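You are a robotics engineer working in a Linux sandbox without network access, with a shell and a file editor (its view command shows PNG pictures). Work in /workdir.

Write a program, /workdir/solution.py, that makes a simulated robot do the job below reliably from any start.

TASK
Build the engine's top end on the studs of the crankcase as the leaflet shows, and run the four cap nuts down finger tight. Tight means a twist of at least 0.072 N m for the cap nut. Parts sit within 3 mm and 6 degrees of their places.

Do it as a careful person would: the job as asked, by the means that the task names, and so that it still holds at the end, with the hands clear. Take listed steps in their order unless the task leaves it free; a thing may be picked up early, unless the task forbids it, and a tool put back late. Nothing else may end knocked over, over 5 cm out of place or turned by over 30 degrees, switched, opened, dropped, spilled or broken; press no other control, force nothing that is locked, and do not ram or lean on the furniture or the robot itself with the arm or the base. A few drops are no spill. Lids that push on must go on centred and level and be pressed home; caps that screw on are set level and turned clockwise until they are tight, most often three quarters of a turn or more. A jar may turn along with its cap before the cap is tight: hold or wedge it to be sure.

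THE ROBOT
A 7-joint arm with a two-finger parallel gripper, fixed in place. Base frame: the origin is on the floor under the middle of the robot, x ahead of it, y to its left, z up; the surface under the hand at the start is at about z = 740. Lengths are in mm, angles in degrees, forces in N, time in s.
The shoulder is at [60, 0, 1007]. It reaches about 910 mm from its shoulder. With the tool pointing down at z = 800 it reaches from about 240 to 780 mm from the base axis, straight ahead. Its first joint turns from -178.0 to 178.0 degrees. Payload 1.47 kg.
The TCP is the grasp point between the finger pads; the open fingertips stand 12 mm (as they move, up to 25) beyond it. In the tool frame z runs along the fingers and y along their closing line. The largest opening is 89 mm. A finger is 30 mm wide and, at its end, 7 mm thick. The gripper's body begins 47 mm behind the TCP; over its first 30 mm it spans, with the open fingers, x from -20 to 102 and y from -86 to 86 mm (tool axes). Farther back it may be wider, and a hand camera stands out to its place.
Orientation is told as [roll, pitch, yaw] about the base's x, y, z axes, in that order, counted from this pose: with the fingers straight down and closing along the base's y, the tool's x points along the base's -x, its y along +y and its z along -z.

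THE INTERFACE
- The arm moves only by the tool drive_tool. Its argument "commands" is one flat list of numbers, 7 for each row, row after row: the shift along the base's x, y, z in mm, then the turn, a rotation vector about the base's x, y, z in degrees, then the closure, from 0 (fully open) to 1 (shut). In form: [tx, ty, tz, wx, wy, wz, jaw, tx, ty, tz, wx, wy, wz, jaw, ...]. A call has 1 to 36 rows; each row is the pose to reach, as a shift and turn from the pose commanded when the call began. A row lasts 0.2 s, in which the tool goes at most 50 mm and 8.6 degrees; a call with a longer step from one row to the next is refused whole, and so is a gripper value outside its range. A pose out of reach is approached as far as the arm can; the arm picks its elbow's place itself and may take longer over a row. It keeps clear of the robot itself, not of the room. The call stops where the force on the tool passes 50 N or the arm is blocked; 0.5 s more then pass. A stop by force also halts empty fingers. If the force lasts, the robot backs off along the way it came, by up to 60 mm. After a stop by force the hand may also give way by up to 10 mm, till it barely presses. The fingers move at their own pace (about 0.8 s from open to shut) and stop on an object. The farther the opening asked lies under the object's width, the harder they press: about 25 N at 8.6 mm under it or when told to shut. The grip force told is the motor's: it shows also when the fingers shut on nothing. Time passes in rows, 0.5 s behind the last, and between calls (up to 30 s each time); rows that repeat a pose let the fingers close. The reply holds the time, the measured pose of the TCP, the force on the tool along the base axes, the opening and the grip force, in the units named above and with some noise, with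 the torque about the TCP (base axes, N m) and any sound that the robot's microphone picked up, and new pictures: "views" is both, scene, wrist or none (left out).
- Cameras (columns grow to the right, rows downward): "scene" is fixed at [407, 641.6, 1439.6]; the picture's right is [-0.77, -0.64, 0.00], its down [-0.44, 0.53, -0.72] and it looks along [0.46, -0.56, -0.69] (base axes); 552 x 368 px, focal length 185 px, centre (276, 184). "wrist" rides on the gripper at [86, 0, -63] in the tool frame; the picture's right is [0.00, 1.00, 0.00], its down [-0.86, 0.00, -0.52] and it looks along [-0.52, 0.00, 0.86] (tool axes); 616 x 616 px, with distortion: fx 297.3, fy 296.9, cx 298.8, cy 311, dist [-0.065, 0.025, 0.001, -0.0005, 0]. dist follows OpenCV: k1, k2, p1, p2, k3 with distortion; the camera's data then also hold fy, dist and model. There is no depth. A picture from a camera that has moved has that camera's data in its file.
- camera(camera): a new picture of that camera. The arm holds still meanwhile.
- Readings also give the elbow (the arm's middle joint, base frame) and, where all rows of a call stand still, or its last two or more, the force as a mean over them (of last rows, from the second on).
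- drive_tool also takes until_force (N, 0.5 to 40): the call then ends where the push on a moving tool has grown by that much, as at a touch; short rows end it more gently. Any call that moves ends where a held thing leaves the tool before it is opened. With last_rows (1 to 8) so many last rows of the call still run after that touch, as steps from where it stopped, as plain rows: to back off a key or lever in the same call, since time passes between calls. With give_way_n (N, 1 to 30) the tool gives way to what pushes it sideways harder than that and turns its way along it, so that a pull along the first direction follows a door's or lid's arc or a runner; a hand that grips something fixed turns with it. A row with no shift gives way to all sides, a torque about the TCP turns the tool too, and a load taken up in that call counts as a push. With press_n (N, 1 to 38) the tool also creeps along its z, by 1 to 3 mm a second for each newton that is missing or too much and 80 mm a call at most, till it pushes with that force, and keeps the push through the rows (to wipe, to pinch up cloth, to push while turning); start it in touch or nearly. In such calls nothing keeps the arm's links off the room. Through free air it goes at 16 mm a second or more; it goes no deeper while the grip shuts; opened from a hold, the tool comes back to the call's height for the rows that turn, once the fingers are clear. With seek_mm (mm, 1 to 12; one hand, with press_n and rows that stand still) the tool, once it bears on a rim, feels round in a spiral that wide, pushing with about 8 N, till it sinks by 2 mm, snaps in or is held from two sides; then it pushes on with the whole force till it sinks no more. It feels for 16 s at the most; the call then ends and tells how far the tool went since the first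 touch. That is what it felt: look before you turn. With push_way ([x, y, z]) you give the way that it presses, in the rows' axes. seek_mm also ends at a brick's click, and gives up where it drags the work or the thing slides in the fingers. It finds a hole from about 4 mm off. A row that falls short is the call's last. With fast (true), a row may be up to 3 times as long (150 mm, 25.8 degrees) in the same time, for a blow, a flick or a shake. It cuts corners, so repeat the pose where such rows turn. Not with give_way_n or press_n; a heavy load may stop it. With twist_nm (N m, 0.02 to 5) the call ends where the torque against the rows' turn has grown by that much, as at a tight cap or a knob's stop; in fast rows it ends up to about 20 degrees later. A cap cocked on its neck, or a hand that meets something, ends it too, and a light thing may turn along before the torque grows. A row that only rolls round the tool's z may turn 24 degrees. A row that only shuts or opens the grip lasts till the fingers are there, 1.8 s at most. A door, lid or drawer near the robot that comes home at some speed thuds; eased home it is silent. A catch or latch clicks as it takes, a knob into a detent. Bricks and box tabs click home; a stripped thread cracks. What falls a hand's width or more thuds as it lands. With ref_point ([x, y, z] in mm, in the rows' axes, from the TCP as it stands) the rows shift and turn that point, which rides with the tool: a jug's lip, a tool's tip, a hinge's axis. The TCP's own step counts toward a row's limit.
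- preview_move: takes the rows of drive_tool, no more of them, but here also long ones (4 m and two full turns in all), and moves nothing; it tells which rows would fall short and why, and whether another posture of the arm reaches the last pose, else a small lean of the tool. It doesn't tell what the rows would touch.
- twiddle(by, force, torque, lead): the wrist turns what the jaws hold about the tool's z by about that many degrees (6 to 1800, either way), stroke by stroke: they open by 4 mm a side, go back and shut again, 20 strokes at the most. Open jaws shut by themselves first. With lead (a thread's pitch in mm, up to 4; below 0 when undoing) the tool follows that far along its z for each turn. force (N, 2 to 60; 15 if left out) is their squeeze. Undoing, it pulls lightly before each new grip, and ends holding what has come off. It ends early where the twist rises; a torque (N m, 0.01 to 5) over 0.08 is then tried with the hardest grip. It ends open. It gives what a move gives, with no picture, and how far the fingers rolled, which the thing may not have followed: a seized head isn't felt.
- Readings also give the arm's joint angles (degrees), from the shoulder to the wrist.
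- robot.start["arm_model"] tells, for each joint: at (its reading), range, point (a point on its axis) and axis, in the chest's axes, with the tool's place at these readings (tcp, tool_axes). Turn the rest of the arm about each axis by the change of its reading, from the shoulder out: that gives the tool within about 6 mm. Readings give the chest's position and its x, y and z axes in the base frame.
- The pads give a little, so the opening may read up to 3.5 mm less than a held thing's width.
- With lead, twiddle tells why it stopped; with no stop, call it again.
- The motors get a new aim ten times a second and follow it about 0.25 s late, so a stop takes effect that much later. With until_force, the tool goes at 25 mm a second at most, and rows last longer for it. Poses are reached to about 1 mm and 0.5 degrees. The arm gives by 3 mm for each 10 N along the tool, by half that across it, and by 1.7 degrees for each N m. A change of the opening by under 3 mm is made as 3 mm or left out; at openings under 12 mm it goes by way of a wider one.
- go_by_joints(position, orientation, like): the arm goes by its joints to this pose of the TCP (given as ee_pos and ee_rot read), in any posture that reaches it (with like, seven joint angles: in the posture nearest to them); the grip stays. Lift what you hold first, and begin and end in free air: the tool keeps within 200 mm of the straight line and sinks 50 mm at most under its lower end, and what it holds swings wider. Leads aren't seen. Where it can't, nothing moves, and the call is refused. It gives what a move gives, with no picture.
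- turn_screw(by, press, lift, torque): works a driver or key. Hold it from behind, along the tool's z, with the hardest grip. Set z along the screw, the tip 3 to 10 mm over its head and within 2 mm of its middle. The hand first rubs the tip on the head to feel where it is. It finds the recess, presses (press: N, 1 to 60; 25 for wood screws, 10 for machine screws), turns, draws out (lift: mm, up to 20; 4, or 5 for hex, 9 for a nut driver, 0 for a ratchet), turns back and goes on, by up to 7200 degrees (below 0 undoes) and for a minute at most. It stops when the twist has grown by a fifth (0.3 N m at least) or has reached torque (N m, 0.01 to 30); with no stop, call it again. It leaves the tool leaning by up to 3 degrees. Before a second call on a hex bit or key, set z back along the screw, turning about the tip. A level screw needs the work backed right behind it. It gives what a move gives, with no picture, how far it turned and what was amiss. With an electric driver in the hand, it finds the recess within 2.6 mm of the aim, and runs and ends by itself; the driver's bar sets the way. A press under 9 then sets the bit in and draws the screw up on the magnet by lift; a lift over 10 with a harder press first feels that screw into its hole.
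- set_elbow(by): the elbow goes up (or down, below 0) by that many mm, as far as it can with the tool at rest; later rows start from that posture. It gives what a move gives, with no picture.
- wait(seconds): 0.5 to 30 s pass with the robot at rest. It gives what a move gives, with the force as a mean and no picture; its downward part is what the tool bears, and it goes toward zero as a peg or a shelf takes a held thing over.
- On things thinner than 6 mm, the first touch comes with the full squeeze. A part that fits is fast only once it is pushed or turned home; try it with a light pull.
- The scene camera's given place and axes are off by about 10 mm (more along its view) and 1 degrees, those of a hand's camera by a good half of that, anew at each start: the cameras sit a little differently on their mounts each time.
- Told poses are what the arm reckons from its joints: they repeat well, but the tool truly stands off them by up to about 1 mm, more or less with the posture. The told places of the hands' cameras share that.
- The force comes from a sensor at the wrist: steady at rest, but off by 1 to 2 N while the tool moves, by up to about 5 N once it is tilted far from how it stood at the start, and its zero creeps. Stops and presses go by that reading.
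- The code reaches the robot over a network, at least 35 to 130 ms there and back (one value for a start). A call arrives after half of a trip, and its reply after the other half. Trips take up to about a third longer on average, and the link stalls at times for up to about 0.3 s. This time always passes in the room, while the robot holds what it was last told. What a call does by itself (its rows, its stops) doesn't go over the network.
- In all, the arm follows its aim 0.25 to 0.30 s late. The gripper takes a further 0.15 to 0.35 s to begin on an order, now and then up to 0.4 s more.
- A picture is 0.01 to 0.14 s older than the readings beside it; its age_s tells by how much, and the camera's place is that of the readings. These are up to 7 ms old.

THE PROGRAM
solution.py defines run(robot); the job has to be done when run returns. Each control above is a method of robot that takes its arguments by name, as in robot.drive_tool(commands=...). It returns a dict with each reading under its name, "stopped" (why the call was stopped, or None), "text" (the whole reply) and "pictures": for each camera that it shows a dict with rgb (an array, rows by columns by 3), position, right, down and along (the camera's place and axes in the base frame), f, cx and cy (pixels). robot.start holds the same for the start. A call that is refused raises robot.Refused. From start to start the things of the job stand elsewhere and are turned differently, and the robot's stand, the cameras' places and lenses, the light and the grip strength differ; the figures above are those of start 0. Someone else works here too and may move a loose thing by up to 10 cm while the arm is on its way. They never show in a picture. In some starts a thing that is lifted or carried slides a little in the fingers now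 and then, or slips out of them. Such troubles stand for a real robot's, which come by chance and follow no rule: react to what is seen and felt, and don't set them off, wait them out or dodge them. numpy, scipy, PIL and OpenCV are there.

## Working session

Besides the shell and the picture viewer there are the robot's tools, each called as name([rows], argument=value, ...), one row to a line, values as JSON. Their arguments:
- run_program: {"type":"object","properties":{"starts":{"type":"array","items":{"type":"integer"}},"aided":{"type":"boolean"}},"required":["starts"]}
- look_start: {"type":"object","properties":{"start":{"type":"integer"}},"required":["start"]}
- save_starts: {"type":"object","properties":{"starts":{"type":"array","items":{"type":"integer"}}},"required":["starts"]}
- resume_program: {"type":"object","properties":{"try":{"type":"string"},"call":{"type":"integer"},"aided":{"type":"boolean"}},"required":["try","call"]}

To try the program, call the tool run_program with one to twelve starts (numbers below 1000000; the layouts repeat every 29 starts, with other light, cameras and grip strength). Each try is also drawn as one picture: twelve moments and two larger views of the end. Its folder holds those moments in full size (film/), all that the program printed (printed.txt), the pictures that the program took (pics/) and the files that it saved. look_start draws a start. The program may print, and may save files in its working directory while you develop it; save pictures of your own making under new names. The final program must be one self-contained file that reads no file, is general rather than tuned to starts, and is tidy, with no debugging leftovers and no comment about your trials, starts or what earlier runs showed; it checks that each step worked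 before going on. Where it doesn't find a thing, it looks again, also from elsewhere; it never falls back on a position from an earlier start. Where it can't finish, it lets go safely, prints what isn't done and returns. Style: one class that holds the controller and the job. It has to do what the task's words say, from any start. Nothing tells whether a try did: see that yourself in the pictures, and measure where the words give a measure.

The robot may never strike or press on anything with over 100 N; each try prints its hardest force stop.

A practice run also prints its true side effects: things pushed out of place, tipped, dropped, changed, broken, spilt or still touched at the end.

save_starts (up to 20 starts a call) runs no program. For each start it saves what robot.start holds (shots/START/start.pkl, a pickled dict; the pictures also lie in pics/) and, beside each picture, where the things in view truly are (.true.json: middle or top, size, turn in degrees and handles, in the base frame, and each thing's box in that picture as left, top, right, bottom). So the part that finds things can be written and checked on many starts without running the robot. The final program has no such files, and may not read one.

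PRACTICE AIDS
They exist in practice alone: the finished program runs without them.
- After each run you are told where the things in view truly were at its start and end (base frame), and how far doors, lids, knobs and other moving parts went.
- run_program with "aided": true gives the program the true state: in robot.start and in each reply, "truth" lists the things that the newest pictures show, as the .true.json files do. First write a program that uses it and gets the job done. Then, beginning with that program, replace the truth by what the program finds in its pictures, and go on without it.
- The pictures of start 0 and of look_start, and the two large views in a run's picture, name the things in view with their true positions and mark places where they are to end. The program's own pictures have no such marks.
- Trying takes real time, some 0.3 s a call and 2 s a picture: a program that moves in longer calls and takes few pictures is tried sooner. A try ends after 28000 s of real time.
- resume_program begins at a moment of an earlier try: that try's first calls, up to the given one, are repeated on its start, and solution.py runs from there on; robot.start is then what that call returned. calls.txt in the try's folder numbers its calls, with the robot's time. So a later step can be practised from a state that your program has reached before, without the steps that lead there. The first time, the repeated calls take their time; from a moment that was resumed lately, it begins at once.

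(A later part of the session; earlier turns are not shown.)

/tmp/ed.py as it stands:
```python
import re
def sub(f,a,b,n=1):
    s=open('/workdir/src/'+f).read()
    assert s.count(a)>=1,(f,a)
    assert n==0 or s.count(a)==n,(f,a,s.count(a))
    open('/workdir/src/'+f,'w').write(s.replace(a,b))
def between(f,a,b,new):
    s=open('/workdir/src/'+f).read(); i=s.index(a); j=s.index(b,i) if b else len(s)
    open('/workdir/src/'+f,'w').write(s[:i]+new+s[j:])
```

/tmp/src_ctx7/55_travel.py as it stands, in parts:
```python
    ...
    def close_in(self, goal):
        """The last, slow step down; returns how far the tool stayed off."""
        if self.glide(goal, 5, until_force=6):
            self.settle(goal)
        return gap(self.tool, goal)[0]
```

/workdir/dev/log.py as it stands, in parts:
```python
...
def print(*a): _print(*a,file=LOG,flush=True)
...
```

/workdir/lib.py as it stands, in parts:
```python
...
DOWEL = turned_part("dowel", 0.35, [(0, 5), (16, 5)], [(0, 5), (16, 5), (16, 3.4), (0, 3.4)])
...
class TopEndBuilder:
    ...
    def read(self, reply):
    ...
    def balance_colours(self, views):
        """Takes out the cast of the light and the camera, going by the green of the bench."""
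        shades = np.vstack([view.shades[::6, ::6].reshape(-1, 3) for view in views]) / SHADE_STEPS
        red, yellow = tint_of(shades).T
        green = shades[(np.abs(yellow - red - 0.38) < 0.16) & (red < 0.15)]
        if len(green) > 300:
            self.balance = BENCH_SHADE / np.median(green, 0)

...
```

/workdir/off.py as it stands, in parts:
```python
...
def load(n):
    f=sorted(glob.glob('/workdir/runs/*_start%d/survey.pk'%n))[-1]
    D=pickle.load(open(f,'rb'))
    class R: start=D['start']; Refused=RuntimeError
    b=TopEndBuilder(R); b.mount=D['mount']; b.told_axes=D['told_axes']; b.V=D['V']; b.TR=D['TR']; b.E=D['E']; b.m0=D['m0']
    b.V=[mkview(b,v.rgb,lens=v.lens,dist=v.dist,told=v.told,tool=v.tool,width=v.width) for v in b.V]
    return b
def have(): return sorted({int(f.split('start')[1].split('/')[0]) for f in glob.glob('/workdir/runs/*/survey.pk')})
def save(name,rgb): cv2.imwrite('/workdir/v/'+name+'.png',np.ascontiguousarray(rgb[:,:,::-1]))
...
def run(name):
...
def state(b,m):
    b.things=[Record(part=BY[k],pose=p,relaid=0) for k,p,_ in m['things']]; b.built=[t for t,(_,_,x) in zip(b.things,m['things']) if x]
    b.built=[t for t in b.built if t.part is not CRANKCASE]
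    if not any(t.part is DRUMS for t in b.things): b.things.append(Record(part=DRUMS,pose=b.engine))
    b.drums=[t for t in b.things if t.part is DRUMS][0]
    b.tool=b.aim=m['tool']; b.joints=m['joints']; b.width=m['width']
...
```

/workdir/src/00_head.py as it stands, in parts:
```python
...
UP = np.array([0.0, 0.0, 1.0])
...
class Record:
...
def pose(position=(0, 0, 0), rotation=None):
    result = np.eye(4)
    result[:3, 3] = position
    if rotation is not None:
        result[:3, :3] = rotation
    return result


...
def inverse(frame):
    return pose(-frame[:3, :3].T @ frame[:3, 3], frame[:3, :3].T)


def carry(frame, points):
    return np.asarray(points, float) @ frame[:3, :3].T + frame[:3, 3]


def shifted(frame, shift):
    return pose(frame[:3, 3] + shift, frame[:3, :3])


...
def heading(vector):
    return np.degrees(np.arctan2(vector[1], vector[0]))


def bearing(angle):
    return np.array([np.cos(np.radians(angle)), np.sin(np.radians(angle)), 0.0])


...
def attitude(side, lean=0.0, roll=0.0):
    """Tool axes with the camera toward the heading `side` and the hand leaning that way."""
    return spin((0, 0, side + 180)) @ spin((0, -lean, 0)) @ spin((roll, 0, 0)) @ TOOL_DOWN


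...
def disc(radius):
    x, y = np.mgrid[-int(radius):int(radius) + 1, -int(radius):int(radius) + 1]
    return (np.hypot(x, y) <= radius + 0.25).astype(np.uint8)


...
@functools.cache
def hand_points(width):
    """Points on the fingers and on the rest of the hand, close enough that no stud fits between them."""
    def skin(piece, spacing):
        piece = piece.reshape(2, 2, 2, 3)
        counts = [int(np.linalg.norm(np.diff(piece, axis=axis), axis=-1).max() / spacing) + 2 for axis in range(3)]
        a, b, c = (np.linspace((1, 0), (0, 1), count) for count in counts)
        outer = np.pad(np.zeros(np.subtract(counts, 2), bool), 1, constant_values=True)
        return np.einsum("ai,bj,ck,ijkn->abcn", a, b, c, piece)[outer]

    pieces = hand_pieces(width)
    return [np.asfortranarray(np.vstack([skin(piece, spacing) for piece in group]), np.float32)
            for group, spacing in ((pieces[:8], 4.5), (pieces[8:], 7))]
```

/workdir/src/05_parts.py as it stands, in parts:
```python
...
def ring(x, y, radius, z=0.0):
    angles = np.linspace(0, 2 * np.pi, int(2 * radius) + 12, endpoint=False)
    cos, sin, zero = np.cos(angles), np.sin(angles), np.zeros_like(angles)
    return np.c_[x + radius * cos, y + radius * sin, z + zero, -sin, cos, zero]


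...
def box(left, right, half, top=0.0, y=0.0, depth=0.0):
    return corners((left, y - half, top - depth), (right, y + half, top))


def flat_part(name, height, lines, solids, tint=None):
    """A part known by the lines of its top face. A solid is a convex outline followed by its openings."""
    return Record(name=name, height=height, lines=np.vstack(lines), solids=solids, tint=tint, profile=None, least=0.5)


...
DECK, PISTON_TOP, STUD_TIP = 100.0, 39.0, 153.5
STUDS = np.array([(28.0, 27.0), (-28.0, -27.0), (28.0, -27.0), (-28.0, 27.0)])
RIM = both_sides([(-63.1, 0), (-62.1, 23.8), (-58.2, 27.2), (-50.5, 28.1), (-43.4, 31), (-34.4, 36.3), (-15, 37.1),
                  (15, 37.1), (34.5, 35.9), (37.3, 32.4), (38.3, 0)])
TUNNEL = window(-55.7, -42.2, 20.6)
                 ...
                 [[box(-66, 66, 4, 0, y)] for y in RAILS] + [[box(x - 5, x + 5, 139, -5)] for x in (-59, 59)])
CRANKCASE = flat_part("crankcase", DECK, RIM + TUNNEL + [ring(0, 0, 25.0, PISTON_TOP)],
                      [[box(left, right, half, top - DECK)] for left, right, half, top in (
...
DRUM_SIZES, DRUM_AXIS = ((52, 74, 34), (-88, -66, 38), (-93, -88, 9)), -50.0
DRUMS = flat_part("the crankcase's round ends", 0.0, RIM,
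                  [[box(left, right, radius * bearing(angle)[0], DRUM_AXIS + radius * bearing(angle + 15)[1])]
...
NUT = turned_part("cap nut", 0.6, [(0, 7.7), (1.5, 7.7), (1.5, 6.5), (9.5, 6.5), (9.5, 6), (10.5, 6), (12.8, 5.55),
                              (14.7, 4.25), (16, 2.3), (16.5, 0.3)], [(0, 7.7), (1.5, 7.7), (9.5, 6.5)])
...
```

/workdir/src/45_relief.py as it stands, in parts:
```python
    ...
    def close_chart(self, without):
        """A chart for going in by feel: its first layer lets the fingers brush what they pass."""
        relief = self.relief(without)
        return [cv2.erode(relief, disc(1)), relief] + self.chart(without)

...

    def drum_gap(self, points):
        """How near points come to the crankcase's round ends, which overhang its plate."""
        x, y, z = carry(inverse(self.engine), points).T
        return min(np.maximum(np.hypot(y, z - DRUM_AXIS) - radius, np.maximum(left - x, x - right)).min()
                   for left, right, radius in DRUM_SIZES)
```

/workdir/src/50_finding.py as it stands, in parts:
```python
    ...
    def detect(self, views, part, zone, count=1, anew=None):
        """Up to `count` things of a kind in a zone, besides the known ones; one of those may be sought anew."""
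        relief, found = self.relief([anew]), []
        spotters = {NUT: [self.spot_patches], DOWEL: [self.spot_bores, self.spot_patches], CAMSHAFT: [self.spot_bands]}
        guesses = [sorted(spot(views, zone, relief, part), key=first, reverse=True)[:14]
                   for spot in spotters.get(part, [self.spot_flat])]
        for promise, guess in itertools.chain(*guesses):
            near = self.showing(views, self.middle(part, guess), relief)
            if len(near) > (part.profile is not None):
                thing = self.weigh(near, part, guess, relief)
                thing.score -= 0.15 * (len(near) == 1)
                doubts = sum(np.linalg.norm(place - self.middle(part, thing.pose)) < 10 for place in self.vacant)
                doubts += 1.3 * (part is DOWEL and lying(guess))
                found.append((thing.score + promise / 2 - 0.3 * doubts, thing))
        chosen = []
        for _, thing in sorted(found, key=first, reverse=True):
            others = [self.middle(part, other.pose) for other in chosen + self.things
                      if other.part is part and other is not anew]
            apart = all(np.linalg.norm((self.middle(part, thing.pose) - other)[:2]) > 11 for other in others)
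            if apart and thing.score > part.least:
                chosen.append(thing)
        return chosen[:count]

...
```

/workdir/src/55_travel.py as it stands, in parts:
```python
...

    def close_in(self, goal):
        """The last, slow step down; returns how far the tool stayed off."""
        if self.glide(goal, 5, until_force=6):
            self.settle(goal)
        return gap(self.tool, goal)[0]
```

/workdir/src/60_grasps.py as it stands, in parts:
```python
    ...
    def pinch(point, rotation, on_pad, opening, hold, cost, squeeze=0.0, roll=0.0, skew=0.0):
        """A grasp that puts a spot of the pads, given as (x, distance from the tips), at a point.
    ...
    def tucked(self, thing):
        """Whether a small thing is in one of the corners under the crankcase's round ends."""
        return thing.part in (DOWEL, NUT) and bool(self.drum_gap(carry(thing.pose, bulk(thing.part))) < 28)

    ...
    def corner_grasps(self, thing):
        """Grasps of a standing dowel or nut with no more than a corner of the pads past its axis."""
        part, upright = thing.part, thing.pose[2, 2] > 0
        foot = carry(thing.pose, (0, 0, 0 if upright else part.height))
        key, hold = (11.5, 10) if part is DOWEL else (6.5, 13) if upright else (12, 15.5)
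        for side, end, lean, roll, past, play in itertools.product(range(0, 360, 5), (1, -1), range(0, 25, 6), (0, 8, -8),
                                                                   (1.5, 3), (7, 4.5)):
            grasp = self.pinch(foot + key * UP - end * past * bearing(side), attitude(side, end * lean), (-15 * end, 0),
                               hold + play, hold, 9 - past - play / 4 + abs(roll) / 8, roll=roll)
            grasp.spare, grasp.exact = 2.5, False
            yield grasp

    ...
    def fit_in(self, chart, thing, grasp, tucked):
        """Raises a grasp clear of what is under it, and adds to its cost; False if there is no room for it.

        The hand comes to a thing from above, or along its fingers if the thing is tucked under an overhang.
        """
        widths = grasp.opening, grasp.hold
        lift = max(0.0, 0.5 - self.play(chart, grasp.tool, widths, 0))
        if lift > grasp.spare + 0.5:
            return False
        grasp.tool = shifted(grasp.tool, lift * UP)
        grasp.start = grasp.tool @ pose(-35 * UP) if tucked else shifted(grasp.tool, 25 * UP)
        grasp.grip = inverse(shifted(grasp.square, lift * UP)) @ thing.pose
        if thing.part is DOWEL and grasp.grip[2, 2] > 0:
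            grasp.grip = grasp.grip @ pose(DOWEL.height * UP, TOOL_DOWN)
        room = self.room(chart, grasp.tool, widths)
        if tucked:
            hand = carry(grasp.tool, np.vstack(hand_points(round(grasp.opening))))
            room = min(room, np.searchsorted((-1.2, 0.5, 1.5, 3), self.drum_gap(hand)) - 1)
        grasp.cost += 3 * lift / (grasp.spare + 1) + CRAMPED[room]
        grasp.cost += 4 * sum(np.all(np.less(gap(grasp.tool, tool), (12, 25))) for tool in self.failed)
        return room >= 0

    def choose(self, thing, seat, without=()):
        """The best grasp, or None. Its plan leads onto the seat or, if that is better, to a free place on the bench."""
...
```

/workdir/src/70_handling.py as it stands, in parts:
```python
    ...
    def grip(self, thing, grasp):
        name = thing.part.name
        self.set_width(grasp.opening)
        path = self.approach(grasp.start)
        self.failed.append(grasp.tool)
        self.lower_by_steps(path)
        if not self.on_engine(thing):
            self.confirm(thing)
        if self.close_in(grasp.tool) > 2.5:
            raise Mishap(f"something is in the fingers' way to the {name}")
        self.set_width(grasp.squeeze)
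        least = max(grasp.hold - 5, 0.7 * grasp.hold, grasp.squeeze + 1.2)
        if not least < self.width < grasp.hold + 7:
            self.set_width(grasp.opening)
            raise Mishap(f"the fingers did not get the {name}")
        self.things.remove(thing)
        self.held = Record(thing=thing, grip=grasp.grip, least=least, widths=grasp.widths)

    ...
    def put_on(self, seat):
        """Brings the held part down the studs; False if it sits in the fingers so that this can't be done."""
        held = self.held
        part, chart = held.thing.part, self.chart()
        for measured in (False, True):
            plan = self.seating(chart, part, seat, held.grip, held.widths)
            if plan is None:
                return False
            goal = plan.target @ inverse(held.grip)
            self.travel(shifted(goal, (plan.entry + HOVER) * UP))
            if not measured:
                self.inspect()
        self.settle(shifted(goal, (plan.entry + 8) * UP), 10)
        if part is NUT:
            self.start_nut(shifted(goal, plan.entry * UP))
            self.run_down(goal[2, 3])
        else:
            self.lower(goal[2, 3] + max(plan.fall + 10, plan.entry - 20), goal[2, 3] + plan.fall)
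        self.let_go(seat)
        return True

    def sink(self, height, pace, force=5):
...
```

```bash
cd /workdir; python3 - <<'EOF'
import sys; sys.path.insert(0,'/tmp')
from ed import *
sub('50_finding.py','doubts += 1.3 * (part is DOWEL','doubts += 0.7 * (part is DOWEL')
s=open('/workdir/off.py').read()
s=s.replace("for v in b.V]\n    return b","for v in b.V]\n    b.balance_colours(b.V[4:])\n    return b")
open('/workdir/off.py','w').write(s)
EOF
./mk.sh; . ./par.sh; par /tmp/cam.py
```

```text
0 | 7s 0.60 0.58F 0.29F | 3s 0.91 0.89 0.89 0.65 0.28F 0.24F | 9s 0.61 0.60 0.58 0.52 0.22F
1 | 5s 0.66 0.52F | 3s 0.90 0.85 0.70 0.60 0.28F 0.25F | 9s 0.76 0.71 0.65 0.62 0.39F 0.31F
2 | 5s 0.59 0.25F | 3s 0.90 0.77 0.79 0.79 0.31F 0.24F | 8s 0.82 0.69 0.66 0.66 0.34F 0.28F
3 | 5s 0.63 0.58F | 3s 0.91 0.89 0.83 0.83 0.54F | 8s 0.72 0.70 0.66 0.63
4 | 5s 0.57(3) 0.39F 0.24F | 3s 0.82 0.85 0.78 0.72 0.22F | 7s 0.67 0.64 0.60 0.53 0.40F
5 | 4s 0.69 | 3s 0.93 0.90 0.89 0.84 | 9s 0.82 0.76 0.77 0.75 0.23FL 0.20FL
6 | 5s 0.54(3) 0.46F | 3s 0.92 0.92 0.90 0.74 | 8s 0.72 0.71 0.65 0.62 0.21F
7 | 5s 0.59 0.29F 0.21F | 3s 0.94 0.93 0.92 0.88 0.33F 0.26F | 8s 0.76 0.74 0.71 0.56 0.32F
8 | 7s 0.63(3) 0.44F | 3s 0.91 0.89 0.89 0.80 0.36F | 8s 0.71 0.71 0.68 0.62 0.20F
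10 | 5s 0.58 | 3s 0.87 0.89 0.88 0.76(3)T 0.23F | 9s 0.60 0.57 0.56 0.46
12 | 5s 0.64 0.30F 0.26F | 3s 0.92 0.88 0.86 0.70 | 9s 0.77 0.77 0.76 0.74 0.24F 0.25F
14 | 5s 0.48(5) 0.20F | 3s 0.91 0.84 0.80 0.80 0.20F | 8s 0.67 0.64 0.65 0.55 0.43F
16 | 5s 0.64 0.36F 0.35F | 3s 0.88 0.79 0.75 0.72(5) 0.58F 0.53F | 8s 0.83 0.74 0.70 0.66 0.33F 0.22F
17 | 5s 0.60 0.32F 0.21F | 3s 0.92 0.90 0.85 0.81 0.59F | 8s 0.72 0.68 0.65 0.64
18 | 5s 0.68 0.67F | 3s 0.92 0.89 0.87 0.85 0.56F 0.27F | 8s 0.79 0.79 0.74 0.68 0.24F
19 | 4s 0.56 0.42F | 3s 0.93 0.92 0.90 0.87 0.52F 0.20F | 8s 0.76 0.71 0.66 0.66 0.21F
```

```bash
cd /workdir; cat > /tmp/e.py <<'EOF'
import sys; sys.path.insert(0,'/tmp')
from ed import *
between('05_parts.py','CRANKCASE = flat_part','DRUMS = flat_part','''CASE_BLOCKS = ((-100, 88, 72, 8), (-13, 2, 69, 43), (-60, 50, 62, 50), (-66, 52, 55, 81), (-66, 44, 43, 91),
               (-64, 39, 38, DECK))
CASE_POSTS = ([(x, y, 7.5, 14) for x in (-88, 76) for y in (-60, 60)] + [(x, y, 3, DECK + STUD_TIP) for x, y in STUDS]
              + [(0, 0, 25, DECK + PISTON_TOP)])
CRANKCASE = flat_part("crankcase", DECK, RIM + TUNNEL + [ring(0, 0, 25.0, PISTON_TOP)],
                      [[box(left, right, half, top - DECK)] for left, right, half, top in CASE_BLOCKS]
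                      + [[ring(x, y, radius, top - DECK)[:, :3]] for x, y, radius, top in CASE_POSTS])
DRUM_SIZES, DRUM_AXIS = ((52, 74, 34), (-88, -66, 38), (-93, -88, 9)), -50.0
''')
sub('00_head.py','def hand_points(width):','def hand_points(width, fineness=1):')
sub('00_head.py','[skin(piece, spacing) for piece in group]','[skin(piece, spacing / fineness) for piece in group]')
between('45_relief.py','    def drum_gap(',None,'''    def drum_gap(self, points):
        """How near points come to the crankcase's round ends, which overhang its plate."""
        x, y, z = carry(inverse(self.engine), points).T
        return min(np.maximum(np.hypot(y, z - DRUM_AXIS) - radius, np.maximum(left - x, x - right)).min()
                   for left, right, radius in DRUM_SIZES)

    def case_gap(self, points):
        """How near points come to any part of the crankcase; below zero, how deep they are in it."""
        x, y, z = (carry(inverse(self.engine), points) + DECK * UP).T
        gaps = [np.max([left - x, x - right, np.abs(y) - half, z - top], 0) for left, right, half, top in CASE_BLOCKS]
        gaps += [np.maximum(np.hypot(x - a, y - b) - radius, z - top) for a, b, radius, top in CASE_POSTS]
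        return min(np.min(gaps), self.drum_gap(points))
''')
sub('45_relief.py','return [cv2.erode(relief, disc(1)), relief]','return [cv2.erode(relief, disc(2)), relief]')
sub('60_grasps.py','''        if tucked:
            hand = carry(grasp.tool, np.vstack(hand_points(round(grasp.opening))))
            room = min(room, np.searchsorted((-1.2, 0.5, 1.5, 3), self.drum_gap(hand)) - 1)
''','''        for fineness in (1, 3) if tucked else ():
            clearance = self.case_gap(carry(grasp.tool, np.vstack(hand_points(round(grasp.opening), fineness))))
            if clearance < -1.5:
                return False
            grasp.cost += 2 * max(2 - clearance, 0)
        grasp.push = 15 if tucked else 6
''')
sub('60_grasps.py','        return room >= 0\n','        return True\n')
between('60_grasps.py','''        for side, end, lean, roll, past, play in itertools.product(range(0, 360, 5)''','            grasp.spare, grasp.exact','''        corner = heading(self.engine[:3, :2] @ np.sign(carry(inverse(self.engine), foot)[:2]))
        for side, end, lean, roll, past, play in itertools.product(corner + np.arange(-44, 45, 4), (1, -1), range(0, 25, 4),
                                                                   range(-20, 21, 5), (1.5, 2.5), (6, 4)):
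            grasp = self.pinch(foot + key * UP - past * bearing(side), attitude(side + 90 - 90 * end, end * lean),
                               (-15 * end, 0), hold + play + round(abs(roll) / 10), hold,
                               14 - 2 * past - play / 2 + abs(roll) / 8, roll=roll)
''')
sub('55_travel.py','''    def close_in(self, goal):''','''    def close_in(self, goal, force=6):''')
sub('55_travel.py','until_force=6):','until_force=force):')
sub('70_handling.py','self.close_in(grasp.tool) > 2.5','self.close_in(grasp.tool, grasp.push) > 2.5')
EOF
python3 /tmp/e.py; ./mk.sh; cat > /tmp/a.py <<'EOF'
from off import *
for name,part in (('037_start47',DOWEL),('035_start1',NUT)):
    b=run(name); m=[m for m in b.M if m['tag']=='confirm'][0]; state(b,m)
    t=[t for t in b.things if t.part is part and b.tucked(t)][0]; P0=t.pose; b.failed=[]
    for d in ((0,0),(.6,-.6),(-.6,.6)):
        t.pose=shifted(P0,b.engine[:3,:2]@d); t0=time.time(); g=b.choose(t,None)
        if not g: print('none',time.time()-t0); continue
        T=inverse(b.engine)@g.tool
        print(carry(inverse(b.engine),t.pose[:3,3]),'cost %.1f head %.0f lean %.0f roll %.0f open %.0f'%(g.cost,heading(T[:3,0]),-np.degrees(np.arcsin(T[2,0])),np.degrees(np.arcsin(T[2,1])),g.opening),'gap %.1f'%b.case_gap(carry(g.tool,np.vstack(hand_points(round(g.opening),3)))),carry(inverse(g.tool),carry(t.pose,(0,0,12)))-(0,0,25),'%.0fs'%(time.time()-t0))
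EOF
python3 /tmp/a.py
```

```text
[-73.55  46.39 -91.98] cost 31.8 head 135 lean 12 roll 0 open 14 gap -1.5 [-13.47   0.2   -0.97] 4s
none 3.3966219425201416
[-74.15  46.99 -91.98] cost 29.1 head 135 lean 12 roll 0 open 16 gap -0.6 [-13.47   0.2   -0.97] 5s
[ 63.72 -51.72 -91.75] cost 17.8 head -33 lean 8 roll 0 open 19 gap 1.5 [-13.29   0.    -5.85] 5s
[ 64.32 -52.32 -91.75] cost 16.3 head -33 lean 8 roll 0 open 19 gap 1.9 [-13.29   0.    -5.85] 4s
[ 63.12 -51.12 -91.75] cost 18.8 head -33 lean 8 roll -5 open 19 gap 1.4 [-13.29  -0.51  -6.39] 4s
```

```bash
cd /workdir && wc -l src/*.py && cat mk.sh && ls runs | tail -20
```

```text
   200 src/00_head.py
   138 src/05_parts.py
    28 src/10_init.py
   117 src/20_motion.py
   126 src/30_camera.py
    90 src/40_edges.py
    98 src/45_relief.py
   262 src/50_finding.py
    97 src/55_travel.py
   143 src/57_looking.py
   275 src/60_grasps.py
   107 src/65_dragging.py
   157 src/70_handling.py
   157 src/80_job.py
  1995 total
#!/bin/bash
cd /workdir; cat src/[0-9]*.py > lib.py; cp lib.py solution.py
for f in "$@"; do cat dev/$f >> solution.py; done
python3 -m py_compile solution.py
033_start1
033_start10
033_start12
033_start14
033_start17
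033_start18
033_start2
033_start4
033_start5
033_start8
034_start1
035_start1
035_start12
035_start18
036_start12
036_start18
037_start31
037_start36
037_start41
037_start47
```

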